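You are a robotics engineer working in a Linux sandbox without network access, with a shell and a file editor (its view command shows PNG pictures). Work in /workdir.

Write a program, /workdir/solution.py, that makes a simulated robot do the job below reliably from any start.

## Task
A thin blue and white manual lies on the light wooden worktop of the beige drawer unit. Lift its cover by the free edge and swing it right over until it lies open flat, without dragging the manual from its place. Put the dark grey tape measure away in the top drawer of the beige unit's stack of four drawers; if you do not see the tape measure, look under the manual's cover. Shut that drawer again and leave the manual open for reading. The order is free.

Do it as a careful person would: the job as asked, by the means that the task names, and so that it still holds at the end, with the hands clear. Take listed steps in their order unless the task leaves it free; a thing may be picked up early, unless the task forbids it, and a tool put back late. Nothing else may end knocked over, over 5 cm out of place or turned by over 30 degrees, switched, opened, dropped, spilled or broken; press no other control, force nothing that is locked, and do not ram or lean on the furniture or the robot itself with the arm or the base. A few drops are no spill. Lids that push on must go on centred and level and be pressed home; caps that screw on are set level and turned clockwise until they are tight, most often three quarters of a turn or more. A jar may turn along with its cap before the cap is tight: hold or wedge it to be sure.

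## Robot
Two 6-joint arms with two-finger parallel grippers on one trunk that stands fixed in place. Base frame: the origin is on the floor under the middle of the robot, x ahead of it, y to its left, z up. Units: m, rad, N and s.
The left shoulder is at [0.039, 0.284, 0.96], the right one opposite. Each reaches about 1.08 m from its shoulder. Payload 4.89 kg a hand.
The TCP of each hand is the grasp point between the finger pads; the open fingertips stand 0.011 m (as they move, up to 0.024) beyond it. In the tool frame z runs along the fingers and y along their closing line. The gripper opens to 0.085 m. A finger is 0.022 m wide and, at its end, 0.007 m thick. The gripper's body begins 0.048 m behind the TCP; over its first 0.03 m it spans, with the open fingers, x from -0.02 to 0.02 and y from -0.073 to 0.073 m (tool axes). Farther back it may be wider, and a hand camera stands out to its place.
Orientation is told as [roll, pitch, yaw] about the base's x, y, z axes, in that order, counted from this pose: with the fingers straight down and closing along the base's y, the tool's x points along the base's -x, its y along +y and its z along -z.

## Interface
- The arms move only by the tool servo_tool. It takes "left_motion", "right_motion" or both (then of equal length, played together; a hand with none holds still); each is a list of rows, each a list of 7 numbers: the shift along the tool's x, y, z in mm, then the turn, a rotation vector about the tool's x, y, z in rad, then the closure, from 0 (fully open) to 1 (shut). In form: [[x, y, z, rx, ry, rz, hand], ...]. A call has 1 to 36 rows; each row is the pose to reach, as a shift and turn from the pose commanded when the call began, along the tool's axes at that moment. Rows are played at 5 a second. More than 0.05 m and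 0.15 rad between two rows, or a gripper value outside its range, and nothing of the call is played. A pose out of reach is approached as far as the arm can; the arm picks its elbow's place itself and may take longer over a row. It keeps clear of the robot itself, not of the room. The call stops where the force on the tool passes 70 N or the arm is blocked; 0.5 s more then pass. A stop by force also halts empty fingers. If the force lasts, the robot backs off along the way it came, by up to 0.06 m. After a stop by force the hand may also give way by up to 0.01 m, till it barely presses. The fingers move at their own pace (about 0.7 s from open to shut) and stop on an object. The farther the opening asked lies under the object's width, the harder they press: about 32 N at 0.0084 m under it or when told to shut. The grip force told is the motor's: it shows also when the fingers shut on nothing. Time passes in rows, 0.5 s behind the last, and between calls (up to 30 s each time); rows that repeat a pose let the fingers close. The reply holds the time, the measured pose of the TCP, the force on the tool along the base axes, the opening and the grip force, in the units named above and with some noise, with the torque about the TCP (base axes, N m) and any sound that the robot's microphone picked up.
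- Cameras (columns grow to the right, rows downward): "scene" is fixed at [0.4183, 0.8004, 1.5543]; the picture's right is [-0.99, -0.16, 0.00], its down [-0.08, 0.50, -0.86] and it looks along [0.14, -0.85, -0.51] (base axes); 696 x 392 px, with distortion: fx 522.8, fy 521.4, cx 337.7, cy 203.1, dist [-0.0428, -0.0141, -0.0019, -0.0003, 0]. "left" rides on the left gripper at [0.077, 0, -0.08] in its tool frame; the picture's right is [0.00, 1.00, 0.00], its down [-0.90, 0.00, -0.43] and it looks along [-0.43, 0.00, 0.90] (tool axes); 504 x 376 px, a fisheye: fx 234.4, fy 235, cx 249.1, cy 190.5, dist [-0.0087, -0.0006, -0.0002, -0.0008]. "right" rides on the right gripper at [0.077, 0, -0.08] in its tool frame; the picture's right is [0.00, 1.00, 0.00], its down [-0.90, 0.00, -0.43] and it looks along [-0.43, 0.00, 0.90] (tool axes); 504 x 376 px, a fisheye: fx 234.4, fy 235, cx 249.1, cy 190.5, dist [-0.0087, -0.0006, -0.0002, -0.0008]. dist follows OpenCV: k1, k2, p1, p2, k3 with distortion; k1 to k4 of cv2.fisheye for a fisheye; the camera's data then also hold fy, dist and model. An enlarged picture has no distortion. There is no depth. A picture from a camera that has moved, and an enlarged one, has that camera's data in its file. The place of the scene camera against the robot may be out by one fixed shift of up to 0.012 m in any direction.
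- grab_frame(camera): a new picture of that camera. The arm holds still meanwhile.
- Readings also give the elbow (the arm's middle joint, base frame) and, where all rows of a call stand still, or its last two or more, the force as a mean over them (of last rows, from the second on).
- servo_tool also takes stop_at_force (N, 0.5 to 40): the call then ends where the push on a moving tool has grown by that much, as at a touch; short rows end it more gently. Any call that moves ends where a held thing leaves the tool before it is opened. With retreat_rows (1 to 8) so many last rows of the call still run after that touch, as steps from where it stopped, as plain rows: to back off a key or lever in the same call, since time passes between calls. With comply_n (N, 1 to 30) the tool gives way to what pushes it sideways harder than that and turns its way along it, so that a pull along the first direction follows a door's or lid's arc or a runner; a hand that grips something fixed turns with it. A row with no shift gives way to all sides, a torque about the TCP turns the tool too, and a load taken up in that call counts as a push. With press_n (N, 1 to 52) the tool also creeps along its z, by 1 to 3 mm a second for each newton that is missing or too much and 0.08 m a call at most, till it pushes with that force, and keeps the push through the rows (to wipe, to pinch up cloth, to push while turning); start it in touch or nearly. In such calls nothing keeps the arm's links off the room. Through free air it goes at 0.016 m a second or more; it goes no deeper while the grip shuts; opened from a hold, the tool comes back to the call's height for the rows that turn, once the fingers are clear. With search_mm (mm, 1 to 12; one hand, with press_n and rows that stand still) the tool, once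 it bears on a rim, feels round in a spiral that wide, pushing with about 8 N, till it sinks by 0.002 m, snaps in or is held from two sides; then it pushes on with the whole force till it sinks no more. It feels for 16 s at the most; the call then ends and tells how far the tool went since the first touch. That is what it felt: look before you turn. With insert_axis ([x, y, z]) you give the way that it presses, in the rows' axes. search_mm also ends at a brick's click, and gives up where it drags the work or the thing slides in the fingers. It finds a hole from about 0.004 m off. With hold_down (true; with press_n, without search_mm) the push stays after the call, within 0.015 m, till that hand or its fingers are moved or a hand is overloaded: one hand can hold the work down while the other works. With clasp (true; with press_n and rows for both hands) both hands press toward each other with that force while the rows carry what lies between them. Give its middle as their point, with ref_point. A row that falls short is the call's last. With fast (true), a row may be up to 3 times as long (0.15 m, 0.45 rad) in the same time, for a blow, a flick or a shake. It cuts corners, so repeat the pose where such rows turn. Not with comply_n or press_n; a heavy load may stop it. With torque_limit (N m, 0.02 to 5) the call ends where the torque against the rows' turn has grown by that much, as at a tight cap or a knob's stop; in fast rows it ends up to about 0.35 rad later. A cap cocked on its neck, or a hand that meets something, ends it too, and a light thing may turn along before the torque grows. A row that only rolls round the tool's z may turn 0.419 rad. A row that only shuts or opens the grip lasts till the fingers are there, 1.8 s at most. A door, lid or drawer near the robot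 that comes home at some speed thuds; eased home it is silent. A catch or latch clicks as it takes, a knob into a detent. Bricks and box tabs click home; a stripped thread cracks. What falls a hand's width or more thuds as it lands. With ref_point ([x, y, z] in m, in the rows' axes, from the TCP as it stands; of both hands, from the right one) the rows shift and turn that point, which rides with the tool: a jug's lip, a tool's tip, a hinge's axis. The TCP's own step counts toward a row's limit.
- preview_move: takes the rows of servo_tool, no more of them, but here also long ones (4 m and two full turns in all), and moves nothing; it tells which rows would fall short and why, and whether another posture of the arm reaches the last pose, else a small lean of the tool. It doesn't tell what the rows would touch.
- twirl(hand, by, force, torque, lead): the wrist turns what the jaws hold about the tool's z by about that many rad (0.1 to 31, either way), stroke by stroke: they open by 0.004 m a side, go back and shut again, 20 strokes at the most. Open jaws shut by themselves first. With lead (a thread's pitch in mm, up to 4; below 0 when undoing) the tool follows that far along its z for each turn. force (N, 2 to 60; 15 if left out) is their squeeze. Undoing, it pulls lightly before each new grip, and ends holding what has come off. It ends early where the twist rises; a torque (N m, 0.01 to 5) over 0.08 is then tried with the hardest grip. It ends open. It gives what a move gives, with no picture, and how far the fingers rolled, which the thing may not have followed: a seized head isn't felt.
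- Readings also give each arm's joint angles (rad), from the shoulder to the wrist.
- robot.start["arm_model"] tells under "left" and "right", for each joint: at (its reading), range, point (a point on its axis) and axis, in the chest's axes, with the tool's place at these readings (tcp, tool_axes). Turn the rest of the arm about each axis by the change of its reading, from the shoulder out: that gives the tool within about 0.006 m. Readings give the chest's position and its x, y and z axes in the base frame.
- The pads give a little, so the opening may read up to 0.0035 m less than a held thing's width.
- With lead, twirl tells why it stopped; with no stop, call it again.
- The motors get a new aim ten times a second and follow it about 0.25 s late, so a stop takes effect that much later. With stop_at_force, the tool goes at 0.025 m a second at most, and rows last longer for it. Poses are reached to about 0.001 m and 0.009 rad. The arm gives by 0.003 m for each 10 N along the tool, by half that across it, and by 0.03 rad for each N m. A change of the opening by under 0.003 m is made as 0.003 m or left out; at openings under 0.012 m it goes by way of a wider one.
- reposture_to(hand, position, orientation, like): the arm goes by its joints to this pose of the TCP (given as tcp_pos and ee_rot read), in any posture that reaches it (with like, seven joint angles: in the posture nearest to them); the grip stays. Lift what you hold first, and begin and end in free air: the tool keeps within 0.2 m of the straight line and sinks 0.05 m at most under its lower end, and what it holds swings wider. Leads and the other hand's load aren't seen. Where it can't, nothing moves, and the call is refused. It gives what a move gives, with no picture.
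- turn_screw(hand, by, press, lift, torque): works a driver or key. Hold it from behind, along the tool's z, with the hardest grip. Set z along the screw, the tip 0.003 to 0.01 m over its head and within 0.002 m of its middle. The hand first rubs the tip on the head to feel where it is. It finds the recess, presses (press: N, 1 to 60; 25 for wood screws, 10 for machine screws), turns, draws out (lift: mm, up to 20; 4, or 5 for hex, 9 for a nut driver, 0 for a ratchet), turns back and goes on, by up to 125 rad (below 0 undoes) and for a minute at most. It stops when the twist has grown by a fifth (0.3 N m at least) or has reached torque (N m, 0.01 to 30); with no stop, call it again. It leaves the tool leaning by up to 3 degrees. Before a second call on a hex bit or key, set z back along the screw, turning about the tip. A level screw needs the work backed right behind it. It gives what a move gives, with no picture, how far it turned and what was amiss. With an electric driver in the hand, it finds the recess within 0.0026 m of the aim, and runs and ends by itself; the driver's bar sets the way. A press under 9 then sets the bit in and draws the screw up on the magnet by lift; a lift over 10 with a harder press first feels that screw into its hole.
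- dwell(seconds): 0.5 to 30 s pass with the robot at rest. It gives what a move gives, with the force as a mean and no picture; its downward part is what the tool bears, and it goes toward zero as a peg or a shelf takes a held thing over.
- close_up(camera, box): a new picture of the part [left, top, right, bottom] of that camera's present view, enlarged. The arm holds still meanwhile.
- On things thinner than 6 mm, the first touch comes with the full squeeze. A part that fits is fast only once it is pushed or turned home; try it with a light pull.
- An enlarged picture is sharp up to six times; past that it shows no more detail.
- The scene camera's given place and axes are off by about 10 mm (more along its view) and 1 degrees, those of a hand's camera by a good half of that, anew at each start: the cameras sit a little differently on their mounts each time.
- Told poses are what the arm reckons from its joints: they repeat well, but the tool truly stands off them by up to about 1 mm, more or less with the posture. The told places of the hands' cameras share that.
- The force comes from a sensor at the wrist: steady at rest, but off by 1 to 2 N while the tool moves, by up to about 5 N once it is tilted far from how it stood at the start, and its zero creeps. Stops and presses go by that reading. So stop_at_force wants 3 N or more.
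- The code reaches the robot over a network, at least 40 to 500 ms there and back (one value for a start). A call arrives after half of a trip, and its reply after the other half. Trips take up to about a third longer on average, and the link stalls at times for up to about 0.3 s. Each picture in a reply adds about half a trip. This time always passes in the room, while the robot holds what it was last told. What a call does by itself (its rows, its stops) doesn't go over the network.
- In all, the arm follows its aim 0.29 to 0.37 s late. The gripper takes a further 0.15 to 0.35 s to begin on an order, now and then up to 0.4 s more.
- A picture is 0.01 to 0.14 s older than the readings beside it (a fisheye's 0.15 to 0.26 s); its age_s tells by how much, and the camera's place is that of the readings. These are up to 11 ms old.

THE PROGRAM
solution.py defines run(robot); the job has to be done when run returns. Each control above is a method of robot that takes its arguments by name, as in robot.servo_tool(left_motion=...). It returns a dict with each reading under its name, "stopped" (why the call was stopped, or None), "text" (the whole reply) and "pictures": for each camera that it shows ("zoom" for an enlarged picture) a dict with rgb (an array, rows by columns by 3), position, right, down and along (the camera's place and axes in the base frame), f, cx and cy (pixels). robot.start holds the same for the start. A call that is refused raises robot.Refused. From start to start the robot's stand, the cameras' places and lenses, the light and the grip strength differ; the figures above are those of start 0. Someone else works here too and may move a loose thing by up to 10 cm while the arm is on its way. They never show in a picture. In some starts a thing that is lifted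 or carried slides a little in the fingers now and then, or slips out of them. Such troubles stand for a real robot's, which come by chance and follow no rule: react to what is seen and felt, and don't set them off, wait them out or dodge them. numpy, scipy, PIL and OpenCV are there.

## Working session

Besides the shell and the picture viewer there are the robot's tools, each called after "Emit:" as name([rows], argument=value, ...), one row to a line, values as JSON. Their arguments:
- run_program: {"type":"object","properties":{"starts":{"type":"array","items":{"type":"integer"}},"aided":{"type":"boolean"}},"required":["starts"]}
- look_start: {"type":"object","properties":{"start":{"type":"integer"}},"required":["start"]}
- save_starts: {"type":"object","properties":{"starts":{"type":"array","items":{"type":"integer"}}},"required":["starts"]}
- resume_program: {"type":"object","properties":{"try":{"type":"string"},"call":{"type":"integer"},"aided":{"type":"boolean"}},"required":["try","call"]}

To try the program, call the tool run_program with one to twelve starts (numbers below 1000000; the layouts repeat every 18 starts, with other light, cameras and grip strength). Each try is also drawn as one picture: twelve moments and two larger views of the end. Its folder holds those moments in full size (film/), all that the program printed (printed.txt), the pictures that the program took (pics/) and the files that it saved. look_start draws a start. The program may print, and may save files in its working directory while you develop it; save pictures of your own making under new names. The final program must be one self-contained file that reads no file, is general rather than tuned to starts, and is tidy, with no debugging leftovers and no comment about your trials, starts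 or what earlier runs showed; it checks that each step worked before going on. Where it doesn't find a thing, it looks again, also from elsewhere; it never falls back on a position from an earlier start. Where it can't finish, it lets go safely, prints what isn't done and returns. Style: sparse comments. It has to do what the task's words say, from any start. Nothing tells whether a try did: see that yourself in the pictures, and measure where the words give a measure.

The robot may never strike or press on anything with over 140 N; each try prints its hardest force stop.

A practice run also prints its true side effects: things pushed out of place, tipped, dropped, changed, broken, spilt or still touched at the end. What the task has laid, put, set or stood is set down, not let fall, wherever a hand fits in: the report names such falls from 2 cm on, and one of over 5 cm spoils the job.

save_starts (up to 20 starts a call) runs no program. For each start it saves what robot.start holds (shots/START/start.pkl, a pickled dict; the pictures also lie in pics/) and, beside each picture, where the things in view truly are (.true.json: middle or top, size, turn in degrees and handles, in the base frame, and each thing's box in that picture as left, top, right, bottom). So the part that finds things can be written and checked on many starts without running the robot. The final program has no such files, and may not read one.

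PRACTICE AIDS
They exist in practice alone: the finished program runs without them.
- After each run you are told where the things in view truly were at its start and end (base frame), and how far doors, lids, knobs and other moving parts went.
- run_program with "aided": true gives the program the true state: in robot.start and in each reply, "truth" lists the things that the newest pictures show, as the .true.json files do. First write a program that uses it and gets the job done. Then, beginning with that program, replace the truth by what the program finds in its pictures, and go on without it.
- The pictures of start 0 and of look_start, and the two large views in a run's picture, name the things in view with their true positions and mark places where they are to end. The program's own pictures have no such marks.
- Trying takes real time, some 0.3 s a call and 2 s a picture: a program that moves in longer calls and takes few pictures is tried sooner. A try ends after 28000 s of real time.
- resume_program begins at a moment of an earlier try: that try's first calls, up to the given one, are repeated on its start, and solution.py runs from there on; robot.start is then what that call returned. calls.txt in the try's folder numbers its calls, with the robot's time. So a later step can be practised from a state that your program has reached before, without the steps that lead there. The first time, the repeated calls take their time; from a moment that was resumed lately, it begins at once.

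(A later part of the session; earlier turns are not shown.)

View /workdir/view/m1066.png

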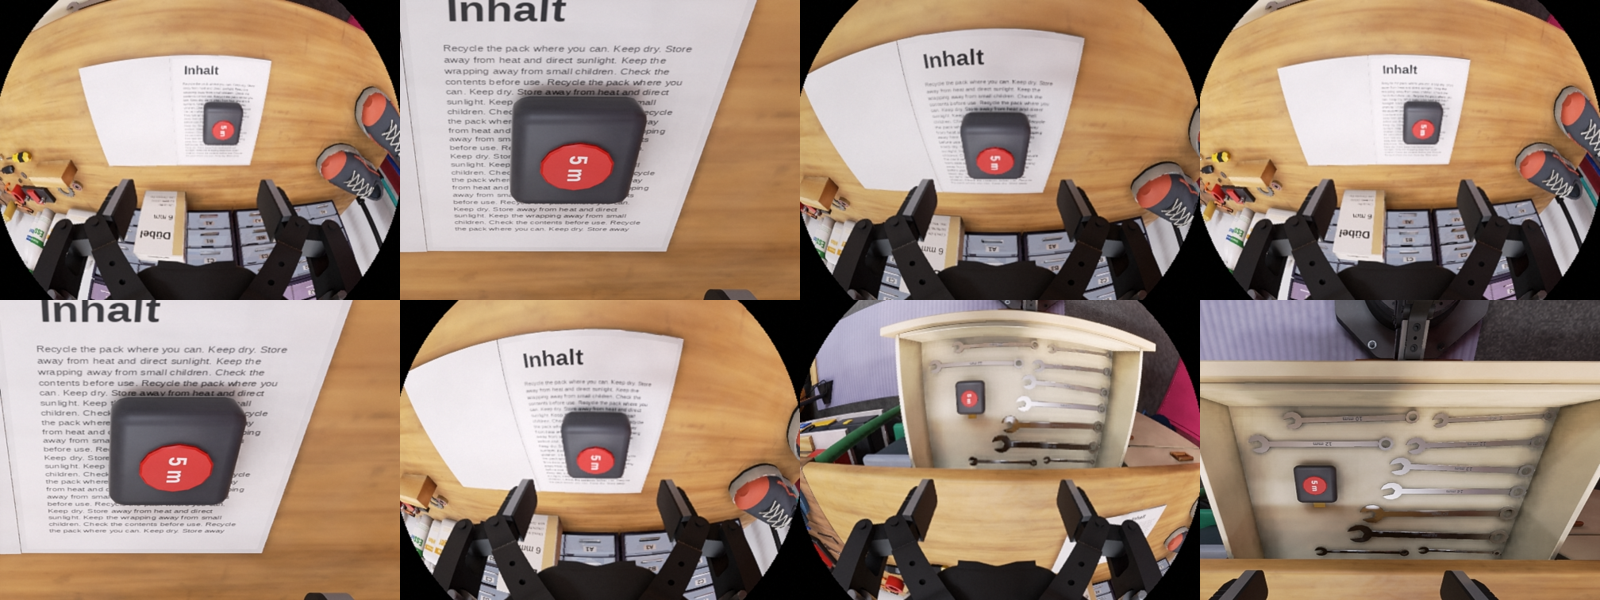

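Emit:
run_program(starts=[66,67,68,69,70,71,72,73,74,75,76,77])

```text
start 66: the program ran to its end; ended at 174 s after 110 calls; force stops 0; side effects: none; picture: runs/024_start66/film.png
truly, at the start (base frame, m): manual cover middle [0.88, 0.139, 0.924], turned to 32.7 degrees (shut 0.0, open 178.0); beige unit top drawer middle [0.902, -0.161, 0.742], slid to 0.0 (shut 0.0, open 0.4); tape measure middle [0.888, 0.155, 0.899], turned 0.0 degrees
truly, at the end (base frame, m): manual cover middle [0.88, 0.002, 0.888], turned to 178.0 degrees (shut 0.0, open 178.0); beige unit top drawer middle [0.902, -0.161, 0.742], slid to -0.0 (shut 0.0, open 0.4); tape measure middle [0.863, -0.273, 0.728], turned 0.0 degrees; spanner middle [0.825, -0.055, 0.716], turned -92.0 degrees; spanner middle [0.869, -0.06, 0.716], turned -90.0 degrees; spanner middle [0.916, -0.076, 0.716], turned -89.0 degrees; beige unit second drawer middle [0.904, -0.161, 0.606], slid to 0.0 (shut 0.0, open 0.4)
truly, parts that move: manual cover turns from 0 (shut) to 178 (open) degrees: 32.7 at the start, 32.7 to 178 on the way, 178 at the end; beige unit top drawer slides from 0 (shut) to 400 (open) mm: 0 at the start, 0 to 277 on the way, -0 at the end; beige unit wide drawer slides from 0 (shut) to 400 (open) mm: 0 at the start, 0 to 0 on the way, 0 at the end; lower left rack third row third drawer slides from 0 (shut) to 122 (open) mm: -0 at the start, -0 to -0 on the way, -0 at the end; lower left rack second row third drawer slides from 0 (shut) to 122 (open) mm: 0 at the start, 0 to 0 on the way, 0 at the end; lower left rack top row third drawer slides from 0 (shut) to 122 (open) mm: -0 at the start, -0 to -0 on the way, -0 at the end; lower left rack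 bottom row third drawer slides from 0 (shut) to 122 (open) mm: 0 at the start, 0 to 0 on the way, 0 at the end; lower right rack third row first drawer slides from 0 (shut) to 122 (open) mm: -0 at the start, -0 to -0 on the way, -0 at the end

start 67: the program ran to its end; ended at 159 s after 110 calls; force stops 0; side effects: none; picture: runs/024_start67/film.png
truly, at the start (base frame, m): manual cover middle [0.93, 0.189, 0.924], turned to 32.7 degrees (shut 0.0, open 178.0); beige unit top drawer middle [0.952, -0.111, 0.742], slid to 0.0 (shut 0.0, open 0.4); tape measure middle [0.938, 0.205, 0.899], turned 0.0 degrees
truly, at the end (base frame, m): manual cover middle [0.929, 0.052, 0.888], turned to 178.0 degrees (shut 0.0, open 178.0); beige unit top drawer middle [0.952, -0.111, 0.742], slid to -0.0 (shut 0.0, open 0.4); tape measure middle [0.914, -0.219, 0.728], turned 0.0 degrees; spanner middle [0.875, -0.005, 0.716], turned -92.0 degrees; spanner middle [0.919, -0.01, 0.716], turned -90.0 degrees; spanner middle [0.966, -0.026, 0.716], turned -89.0 degrees; beige unit second drawer middle [0.954, -0.111, 0.606], slid to 0.0 (shut 0.0, open 0.4)
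truly, parts that move: manual cover turns from 0 (shut) to 178 (open) degrees: 32.7 at the start, 32.7 to 178 on the way, 178 at the end; beige unit top drawer slides from 0 (shut) to 400 (open) mm: 0 at the start, 0 to 276.1 on the way, -0 at the end; beige unit wide drawer slides from 0 (shut) to 400 (open) mm: 0 at the start, 0 to 0 on the way, 0 at the end; lower left rack third row third drawer slides from 0 (shut) to 122 (open) mm: -0 at the start, -0 to -0 on the way, -0 at the end; lower left rack second row third drawer slides from 0 (shut) to 122 (open) mm: 0 at the start, 0 to 0 on the way, 0 at the end; lower left rack top row third drawer slides from 0 (shut) to 122 (open) mm: -0 at the start, -0 to -0 on the way, -0 at the end; lower left rack bottom row third drawer slides from 0 (shut) to 122 (open) mm: 0 at the start, 0 to 0 on the way, 0 at the end; lower right rack third row first drawer slides from 0 (shut) to 122 (open) mm: -0 at the start, -0 to -0 on the way, -0 at the end

start 68: the program ran to its end; ended at 164 s after 110 calls; force stops 0; side effects: none; picture: runs/024_start68/film.png
truly, at the start (base frame, m): manual cover middle [0.93, 0.139, 0.924], turned to 32.7 degrees (shut 0.0, open 178.0); beige unit top drawer middle [0.952, -0.161, 0.742], slid to 0.0 (shut 0.0, open 0.4); tape measure middle [0.938, 0.155, 0.899], turned 0.0 degrees
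truly, at the end (base frame, m): manual cover middle [0.931, 0.0, 0.888], turned to 178.0 degrees (shut 0.0, open 178.0); beige unit top drawer middle [0.952, -0.161, 0.742], slid to -0.0 (shut 0.0, open 0.4); tape measure middle [0.916, -0.266, 0.728], turned 0.0 degrees; spanner middle [0.875, -0.055, 0.716], turned -92.0 degrees; spanner middle [0.919, -0.06, 0.716], turned -90.0 degrees; spanner middle [0.966, -0.076, 0.716], turned -89.0 degrees; beige unit second drawer middle [0.954, -0.161, 0.606], slid to 0.0 (shut 0.0, open 0.4)
truly, parts that move: manual cover turns from 0 (shut) to 178 (open) degrees: 32.7 at the start, 32.7 to 178 on the way, 178 at the end; beige unit top drawer slides from 0 (shut) to 400 (open) mm: 0 at the start, 0 to 277.6 on the way, -0 at the end; beige unit wide drawer slides from 0 (shut) to 400 (open) mm: 0 at the start, 0 to 0 on the way, 0 at the end; lower left rack third row third drawer slides from 0 (shut) to 122 (open) mm: -0 at the start, -0 to -0 on the way, -0 at the end; lower left rack second row third drawer slides from 0 (shut) to 122 (open) mm: 0 at the start, 0 to 0 on the way, 0 at the end; lower left rack top row third drawer slides from 0 (shut) to 122 (open) mm: -0 at the start, -0 to -0 on the way, -0 at the end; lower left rack bottom row third drawer slides from 0 (shut) to 122 (open) mm: 0 at the start, 0 to 0 on the way, 0 at the end; lower right rack third row first drawer slides from 0 (shut) to 122 (open) mm: -0 at the start, -0 to -0 on the way, -0 at the end

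start 69: the program ran to its end; ended at 164 s after 110 calls; force stops 0; side effects: none; picture: runs/024_start69/film.png
truly, at the start (base frame, m): manual cover middle [0.93, 0.189, 0.924], turned to 32.7 degrees (shut 0.0, open 178.0); beige unit top drawer middle [0.952, -0.111, 0.742], slid to 0.0 (shut 0.0, open 0.4); tape measure middle [0.938, 0.205, 0.899], turned 0.0 degrees
truly, at the end (base frame, m): manual cover middle [0.929, 0.053, 0.888], turned to 178.0 degrees (shut 0.0, open 178.0); beige unit top drawer middle [0.952, -0.111, 0.742], slid to -0.0 (shut 0.0, open 0.4); tape measure middle [0.913, -0.225, 0.728], turned 0.0 degrees; spanner middle [0.875, -0.005, 0.716], turned -92.0 degrees; spanner middle [0.919, -0.01, 0.716], turned -90.0 degrees; spanner middle [0.966, -0.026, 0.716], turned -89.0 degrees; beige unit second drawer middle [0.954, -0.111, 0.606], slid to 0.0 (shut 0.0, open 0.4)
truly, parts that move: manual cover turns from 0 (shut) to 178 (open) degrees: 32.7 at the start, 32.7 to 178 on the way, 178 at the end; beige unit top drawer slides from 0 (shut) to 400 (open) mm: 0 at the start, 0 to 275.2 on the way, -0 at the end; beige unit wide drawer slides from 0 (shut) to 400 (open) mm: 0 at the start, 0 to 0 on the way, 0 at the end; lower left rack third row third drawer slides from 0 (shut) to 122 (open) mm: -0 at the start, -0 to -0 on the way, -0 at the end; lower left rack second row third drawer slides from 0 (shut) to 122 (open) mm: 0 at the start, 0 to 0 on the way, 0 at the end; lower left rack top row third drawer slides from 0 (shut) to 122 (open) mm: -0 at the start, -0 to -0 on the way, -0 at the end; lower left rack bottom row third drawer slides from 0 (shut) to 122 (open) mm: 0 at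 the start, 0 to 0 on the way, 0 at the end; lower right rack third row first drawer slides from 0 (shut) to 122 (open) mm: -0 at the start, -0 to -0 on the way, -0 at the end

start 70: the program ran to its end; ended at 164 s after 110 calls; force stops 0; side effects: none; picture: runs/024_start70/film.png
truly, at the start (base frame, m): manual cover middle [0.93, 0.139, 0.924], turned to 32.7 degrees (shut 0.0, open 178.0); beige unit top drawer middle [0.952, -0.161, 0.742], slid to 0.0 (shut 0.0, open 0.4); tape measure middle [0.938, 0.155, 0.899], turned 0.0 degrees
truly, at the end (base frame, m): manual cover middle [0.93, 0.002, 0.888], turned to 178.0 degrees (shut 0.0, open 178.0); beige unit top drawer middle [0.952, -0.161, 0.742], slid to -0.0 (shut 0.0, open 0.4); tape measure middle [0.914, -0.264, 0.728], turned 0.0 degrees; spanner middle [0.832, -0.045, 0.716], turned -88.0 degrees; spanner middle [0.875, -0.055, 0.716], turned -92.0 degrees; spanner middle [0.919, -0.06, 0.716], turned -90.0 degrees; spanner middle [0.966, -0.076, 0.716], turned -89.0 degrees; beige unit second drawer middle [0.954, -0.161, 0.606], slid to 0.0 (shut 0.0, open 0.4)
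truly, parts that move: manual cover turns from 0 (shut) to 178 (open) degrees: 32.7 at the start, 32.7 to 178 on the way, 178 at the end; beige unit top drawer slides from 0 (shut) to 400 (open) mm: 0 at the start, 0 to 276.1 on the way, -0 at the end; beige unit wide drawer slides from 0 (shut) to 400 (open) mm: 0 at the start, 0 to 0 on the way, 0 at the end; lower left rack third row third drawer slides from 0 (shut) to 122 (open) mm: -0 at the start, -0 to -0 on the way, -0 at the end; lower left rack second row third drawer slides from 0 (shut) to 122 (open) mm: 0 at the start, 0 to 0 on the way, 0 at the end; lower left rack top row third drawer slides from 0 (shut) to 122 (open) mm: -0 at the start, -0 to -0 on the way, -0 at the end; lower right rack third row first drawer slides from 0 (shut) to 122 (open) mm: -0 at the start, -0 to -0 on the way, -0 at the end; lower left rack bottom row third drawer slides from 0 (shut) to 122 (open) mm: 0 at the start, 0 to 0 on the way, 0 at the end

start 71: the program ran to its end; ended at 171 s after 110 calls; force stops 0; side effects: none; picture: runs/024_start71/film.png
truly, at the start (base frame, m): manual cover middle [0.93, 0.139, 0.924], turned to 32.7 degrees (shut 0.0, open 178.0); beige unit top drawer middle [0.952, -0.161, 0.742], slid to 0.0 (shut 0.0, open 0.4); tape measure middle [0.938, 0.155, 0.899], turned 0.0 degrees
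truly, at the end (base frame, m): manual cover middle [0.93, 0.0, 0.888], turned to 178.0 degrees (shut 0.0, open 178.0); beige unit top drawer middle [0.952, -0.161, 0.742], slid to -0.0 (shut 0.0, open 0.4); tape measure middle [0.913, -0.275, 0.728], turned 0.0 degrees; spanner middle [0.832, -0.045, 0.716], turned -88.0 degrees; spanner middle [0.875, -0.055, 0.716], turned -92.0 degrees; spanner middle [0.919, -0.06, 0.716], turned -90.0 degrees; spanner middle [0.966, -0.076, 0.716], turned -89.0 degrees; beige unit second drawer middle [0.954, -0.161, 0.606], slid to 0.0 (shut 0.0, open 0.4)
truly, parts that move: manual cover turns from 0 (shut) to 178 (open) degrees: 32.7 at the start, 32.7 to 178 on the way, 178 at the end; beige unit top drawer slides from 0 (shut) to 400 (open) mm: 0 at the start, 0 to 276.8 on the way, -0 at the end; beige unit wide drawer slides from 0 (shut) to 400 (open) mm: 0 at the start, 0 to 0 on the way, 0 at the end; lower left rack third row third drawer slides from 0 (shut) to 122 (open) mm: -0 at the start, -0 to -0 on the way, -0 at the end; lower left rack second row third drawer slides from 0 (shut) to 122 (open) mm: 0 at the start, 0 to 0 on the way, 0 at the end; lower left rack top row third drawer slides from 0 (shut) to 122 (open) mm: -0 at the start, -0 to -0 on the way, -0 at the end; lower left rack bottom row third drawer slides from 0 (shut) to 122 (open) mm: 0 at the start, 0 to 0 on the way, 0 at the end; lower right rack third row first drawer slides from 0 (shut) to 122 (open) mm: -0 at the start, -0 to -0 on the way, -0 at the end

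start 72: the program ran to its end; ended at 159 s after 110 calls; force stops 0; side effects: none; picture: runs/024_start72/film.png
truly, at the start (base frame, m): manual cover middle [0.88, 0.139, 0.924], turned to 32.7 degrees (shut 0.0, open 178.0); beige unit top drawer middle [0.902, -0.161, 0.742], slid to 0.0 (shut 0.0, open 0.4); tape measure middle [0.888, 0.155, 0.899], turned 0.0 degrees
truly, at the end (base frame, m): manual cover middle [0.88, 0.001, 0.888], turned to 178.0 degrees (shut 0.0, open 178.0); beige unit top drawer middle [0.902, -0.161, 0.742], slid to -0.0 (shut 0.0, open 0.4); tape measure middle [0.862, -0.274, 0.728], turned 0.0 degrees; spanner middle [0.825, -0.055, 0.716], turned -92.0 degrees; spanner middle [0.869, -0.06, 0.716], turned -90.0 degrees; spanner middle [0.916, -0.076, 0.716], turned -89.0 degrees; beige unit second drawer middle [0.904, -0.161, 0.606], slid to 0.0 (shut 0.0, open 0.4)
truly, parts that move: manual cover turns from 0 (shut) to 178 (open) degrees: 32.7 at the start, 32.7 to 178 on the way, 178 at the end; beige unit top drawer slides from 0 (shut) to 400 (open) mm: 0 at the start, 0 to 276 on the way, -0 at the end; beige unit wide drawer slides from 0 (shut) to 400 (open) mm: 0 at the start, 0 to 0 on the way, 0 at the end; lower left rack third row third drawer slides from 0 (shut) to 122 (open) mm: -0 at the start, -0 to -0 on the way, -0 at the end; lower left rack second row third drawer slides from 0 (shut) to 122 (open) mm: 0 at the start, 0 to 0 on the way, 0 at the end; lower left rack top row third drawer slides from 0 (shut) to 122 (open) mm: -0 at the start, -0 to -0 on the way, -0 at the end; lower left rack bottom row third drawer slides from 0 (shut) to 122 (open) mm: 0 at the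 start, 0 to 0 on the way, 0 at the end; lower right rack third row first drawer slides from 0 (shut) to 122 (open) mm: -0 at the start, -0 to -0 on the way, -0 at the end

start 73: the program ran to its end; ended at 166 s after 110 calls; force stops 0; side effects: none; picture: runs/024_start73/film.png
truly, at the start (base frame, m): manual cover middle [0.93, 0.189, 0.924], turned to 32.7 degrees (shut 0.0, open 178.0); beige unit top drawer middle [0.952, -0.111, 0.742], slid to 0.0 (shut 0.0, open 0.4)
truly, at the end (base frame, m): manual cover middle [0.93, 0.052, 0.888], turned to 178.0 degrees (shut 0.0, open 178.0); beige unit top drawer middle [0.952, -0.111, 0.742], slid to -0.0 (shut 0.0, open 0.4); tape measure middle [0.912, -0.218, 0.728], turned 0.0 degrees; spanner middle [0.875, -0.005, 0.716], turned -92.0 degrees; spanner middle [0.919, -0.01, 0.716], turned -90.0 degrees; spanner middle [0.966, -0.026, 0.716], turned -89.0 degrees; beige unit second drawer middle [0.954, -0.111, 0.606], slid to 0.0 (shut 0.0, open 0.4)
truly, parts that move: manual cover turns from 0 (shut) to 178 (open) degrees: 32.7 at the start, 32.7 to 178 on the way, 178 at the end; beige unit top drawer slides from 0 (shut) to 400 (open) mm: 0 at the start, 0 to 276.4 on the way, -0 at the end; beige unit wide drawer slides from 0 (shut) to 400 (open) mm: 0 at the start, 0 to 0 on the way, 0 at the end; lower left rack third row third drawer slides from 0 (shut) to 122 (open) mm: -0 at the start, -0 to -0 on the way, -0 at the end; lower left rack second row third drawer slides from 0 (shut) to 122 (open) mm: 0 at the start, 0 to 0 on the way, 0 at the end; lower left rack top row third drawer slides from 0 (shut) to 122 (open) mm: -0 at the start, -0 to -0 on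 the way, -0 at the end; lower left rack bottom row third drawer slides from 0 (shut) to 122 (open) mm: 0 at the start, 0 to 0 on the way, 0 at the end; lower right rack third row first drawer slides from 0 (shut) to 122 (open) mm: -0 at the start, -0 to -0 on the way, -0 at the end

start 74: the program ran to its end; ended at 175 s after 110 calls; force stops 0; side effects: none; picture: runs/024_start74/film.png
truly, at the start (base frame, m): manual cover middle [0.93, 0.139, 0.924], turned to 32.7 degrees (shut 0.0, open 178.0); beige unit top drawer middle [0.952, -0.161, 0.742], slid to 0.0 (shut 0.0, open 0.4); tape measure middle [0.938, 0.155, 0.899], turned 0.0 degrees
truly, at the end (base frame, m): manual cover middle [0.931, 0.002, 0.888], turned to 178.0 degrees (shut 0.0, open 178.0); beige unit top drawer middle [0.952, -0.161, 0.742], slid to -0.0 (shut 0.0, open 0.4); tape measure middle [0.914, -0.271, 0.728], turned 0.0 degrees; spanner middle [0.832, -0.045, 0.716], turned -88.0 degrees; spanner middle [0.875, -0.055, 0.716], turned -92.0 degrees; spanner middle [0.919, -0.06, 0.716], turned -90.0 degrees; spanner middle [0.966, -0.076, 0.716], turned -89.0 degrees; beige unit second drawer middle [0.954, -0.161, 0.606], slid to 0.0 (shut 0.0, open 0.4)
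truly, parts that move: manual cover turns from 0 (shut) to 178 (open) degrees: 32.7 at the start, 32.7 to 178 on the way, 178 at the end; beige unit top drawer slides from 0 (shut) to 400 (open) mm: 0 at the start, 0 to 275.9 on the way, -0 at the end; beige unit wide drawer slides from 0 (shut) to 400 (open) mm: 0 at the start, 0 to 0 on the way, 0 at the end; lower left rack third row third drawer slides from 0 (shut) to 122 (open) mm: -0 at the start, -0 to -0 on the way, -0 at the end; lower left rack second row third drawer slides from 0 (shut) to 122 (open) mm: 0 at the start, 0 to 0 on the way, 0 at the end; lower left rack top row third drawer slides from 0 (shut) to 122 (open) mm: -0 at the start, -0 to -0 on the way, -0 at the end; lower left rack bottom row third drawer slides from 0 (shut) to 122 (open) mm: 0 at the start, 0 to 0 on the way, 0 at the end; lower right rack third row first drawer slides from 0 (shut) to 122 (open) mm: -0 at the start, -0 to -0 on the way, -0 at the end

start 75: the program ran to its end; ended at 180 s after 110 calls; force stops 0; side effects: none; picture: runs/024_start75/film.png
truly, at the start (base frame, m): manual cover middle [0.88, 0.139, 0.924], turned to 32.7 degrees (shut 0.0, open 178.0); beige unit top drawer middle [0.902, -0.161, 0.742], slid to 0.0 (shut 0.0, open 0.4); tape measure middle [0.888, 0.155, 0.899], turned 0.0 degrees; manual middle [0.88, 0.15, 0.882], turned 90.0 degrees
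truly, at the end (base frame, m): manual cover middle [0.88, 0.001, 0.888], turned to 178.0 degrees (shut 0.0, open 178.0); beige unit top drawer middle [0.902, -0.161, 0.742], slid to -0.0 (shut 0.0, open 0.4); tape measure middle [0.864, -0.275, 0.728], turned 0.0 degrees; spanner middle [0.825, -0.055, 0.716], turned -92.0 degrees; spanner middle [0.869, -0.06, 0.716], turned -90.0 degrees; spanner middle [0.916, -0.076, 0.716], turned -89.0 degrees; beige unit second drawer middle [0.904, -0.161, 0.606], slid to 0.0 (shut 0.0, open 0.4)
truly, parts that move: manual cover turns from 0 (shut) to 178 (open) degrees: 32.7 at the start, 32.7 to 178 on the way, 178 at the end; beige unit top drawer slides from 0 (shut) to 400 (open) mm: 0 at the start, 0 to 276.5 on the way, -0 at the end; beige unit wide drawer slides from 0 (shut) to 400 (open) mm: 0 at the start, 0 to 0 on the way, 0 at the end; lower left rack third row third drawer slides from 0 (shut) to 122 (open) mm: -0 at the start, -0 to -0 on the way, -0 at the end; lower left rack second row third drawer slides from 0 (shut) to 122 (open) mm: 0 at the start, 0 to 0 on the way, 0 at the end; lower left rack top row third drawer slides from 0 (shut) to 122 (open) mm: -0 at the start, -0 to -0 on the way, -0 at the end; lower right rack third row first drawer slides from 0 (shut) to 122 (open) mm: -0 at the start, -0 to -0 on the way, -0 at the end; lower left rack bottom row third drawer slides from 0 (shut) to 122 (open) mm: 0 at the start, 0 to 0 on the way, 0 at the end

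start 76: the program ran to its end; ended at 160 s after 110 calls; force stops 0; side effects: none; picture: runs/024_start76/film.png
truly, at the start (base frame, m): manual cover middle [0.93, 0.189, 0.924], turned to 32.7 degrees (shut 0.0, open 178.0); beige unit top drawer middle [0.952, -0.111, 0.742], slid to 0.0 (shut 0.0, open 0.4); tape measure middle [0.938, 0.205, 0.899], turned 0.0 degrees
truly, at the end (base frame, m): manual cover middle [0.93, 0.052, 0.888], turned to 178.0 degrees (shut 0.0, open 178.0); beige unit top drawer middle [0.952, -0.111, 0.742], slid to -0.0 (shut 0.0, open 0.4); tape measure middle [0.913, -0.223, 0.728], turned 0.0 degrees; spanner middle [0.875, -0.005, 0.716], turned -92.0 degrees; spanner middle [0.919, -0.01, 0.716], turned -90.0 degrees; spanner middle [0.966, -0.026, 0.716], turned -89.0 degrees; beige unit second drawer middle [0.954, -0.111, 0.606], slid to 0.0 (shut 0.0, open 0.4)
truly, parts that move: manual cover turns from 0 (shut) to 178 (open) degrees: 32.7 at the start, 32.7 to 178 on the way, 178 at the end; beige unit top drawer slides from 0 (shut) to 400 (open) mm: 0 at the start, 0 to 276.2 on the way, -0 at the end; beige unit wide drawer slides from 0 (shut) to 400 (open) mm: 0 at the start, 0 to 0 on the way, 0 at the end; lower left rack third row third drawer slides from 0 (shut) to 122 (open) mm: -0 at the start, -0 to -0 on the way, -0 at the end; lower left rack second row third drawer slides from 0 (shut) to 122 (open) mm: 0 at the start, 0 to 0 on the way, 0 at the end; lower left rack top row third drawer slides from 0 (shut) to 122 (open) mm: -0 at the start, -0 to -0 on the way, -0 at the end; lower left rack bottom row third drawer slides from 0 (shut) to 122 (open) mm: 0 at the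 start, 0 to 0 on the way, 0 at the end; lower right rack third row first drawer slides from 0 (shut) to 122 (open) mm: -0 at the start, -0 to -0 on the way, -0 at the end

start 77: the program ran to its end; ended at 183 s after 110 calls; force stops 0; side effects: none; picture: runs/024_start77/film.png
truly, at the start (base frame, m): manual cover middle [0.93, 0.139, 0.924], turned to 32.7 degrees (shut 0.0, open 178.0); beige unit top drawer middle [0.952, -0.161, 0.742], slid to 0.0 (shut 0.0, open 0.4); tape measure middle [0.938, 0.155, 0.899], turned 0.0 degrees
truly, at the end (base frame, m): manual cover middle [0.93, 0.003, 0.888], turned to 178.0 degrees (shut 0.0, open 178.0); beige unit top drawer middle [0.952, -0.161, 0.742], slid to -0.0 (shut 0.0, open 0.4); tape measure middle [0.913, -0.256, 0.728], turned 0.0 degrees; spanner middle [0.875, -0.055, 0.716], turned -92.0 degrees; spanner middle [0.919, -0.06, 0.716], turned -90.0 degrees; spanner middle [0.966, -0.076, 0.716], turned -89.0 degrees; beige unit second drawer middle [0.954, -0.161, 0.606], slid to 0.0 (shut 0.0, open 0.4)
truly, parts that move: manual cover turns from 0 (shut) to 178 (open) degrees: 32.7 at the start, 32.7 to 178 on the way, 178 at the end; beige unit top drawer slides from 0 (shut) to 400 (open) mm: 0 at the start, 0 to 275.1 on the way, -0 at the end; beige unit wide drawer slides from 0 (shut) to 400 (open) mm: 0 at the start, 0 to 0 on the way, 0 at the end; lower left rack third row third drawer slides from 0 (shut) to 122 (open) mm: -0 at the start, -0 to -0 on the way, -0 at the end; lower left rack second row third drawer slides from 0 (shut) to 122 (open) mm: 0 at the start, 0 to 0 on the way, 0 at the end; lower left rack top row third drawer slides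 from 0 (shut) to 122 (open) mm: -0 at the start, -0 to -0 on the way, -0 at the end; lower left rack bottom row third drawer slides from 0 (shut) to 122 (open) mm: 0 at the start, 0 to 0 on the way, 0 at the end; lower right rack third row first drawer slides from 0 (shut) to 122 (open) mm: -0 at the start, -0 to -0 on the way, -0 at the end
```

```bash
cd /workdir; cat runs/02[234]_start*/printed.txt | wc -c; md5sum solution.py runs/024_start77/solution.py
```

```text
0
9daaba1062ec4aa8b3edef348061de8e  solution.py
9daaba1062ec4aa8b3edef348061de8e  runs/024_start77/solution.py
```

View /workdir/runs/024_start77/film.png

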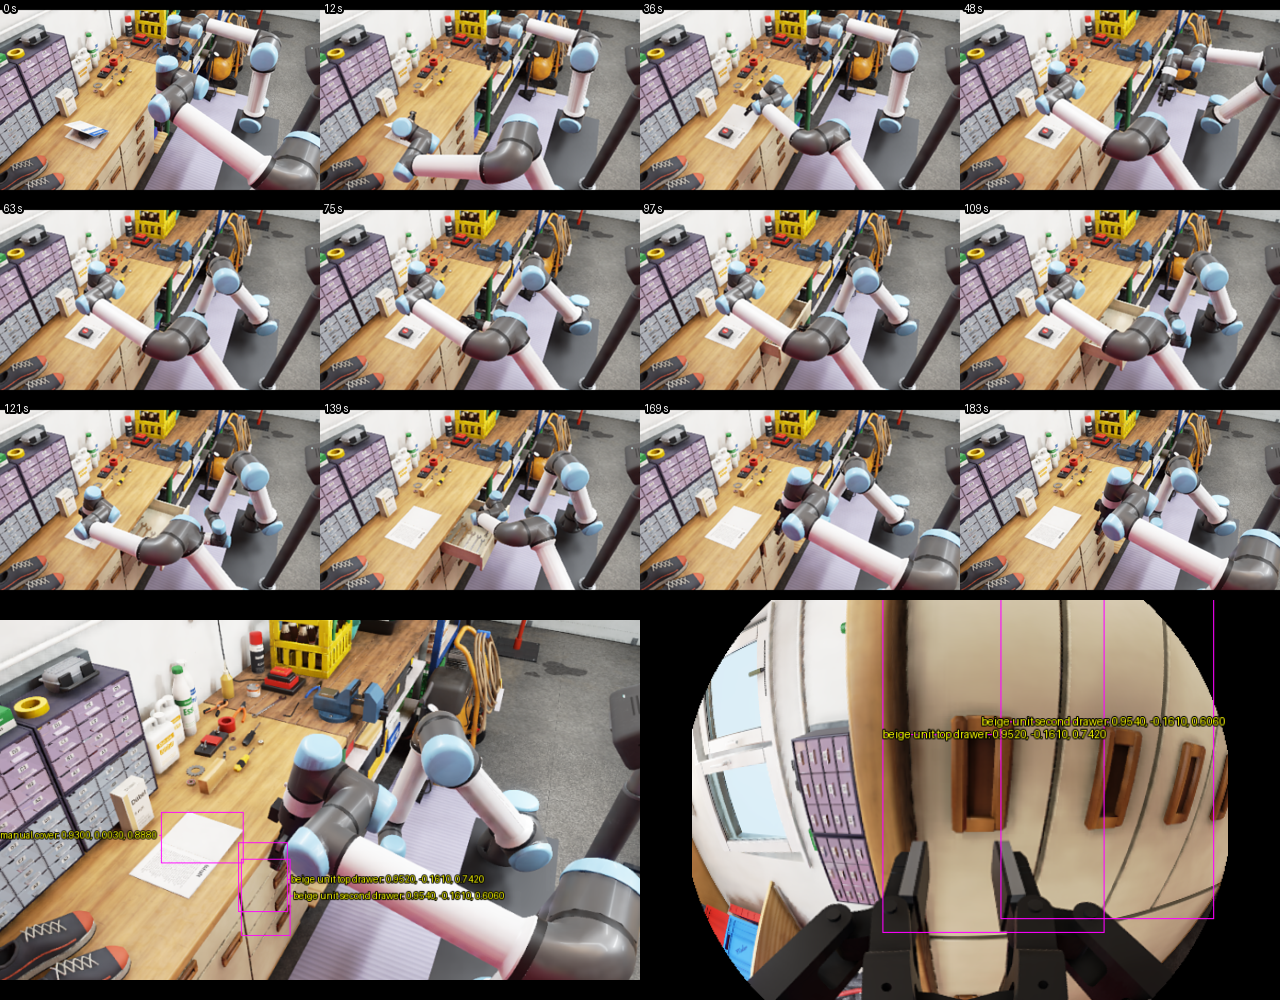

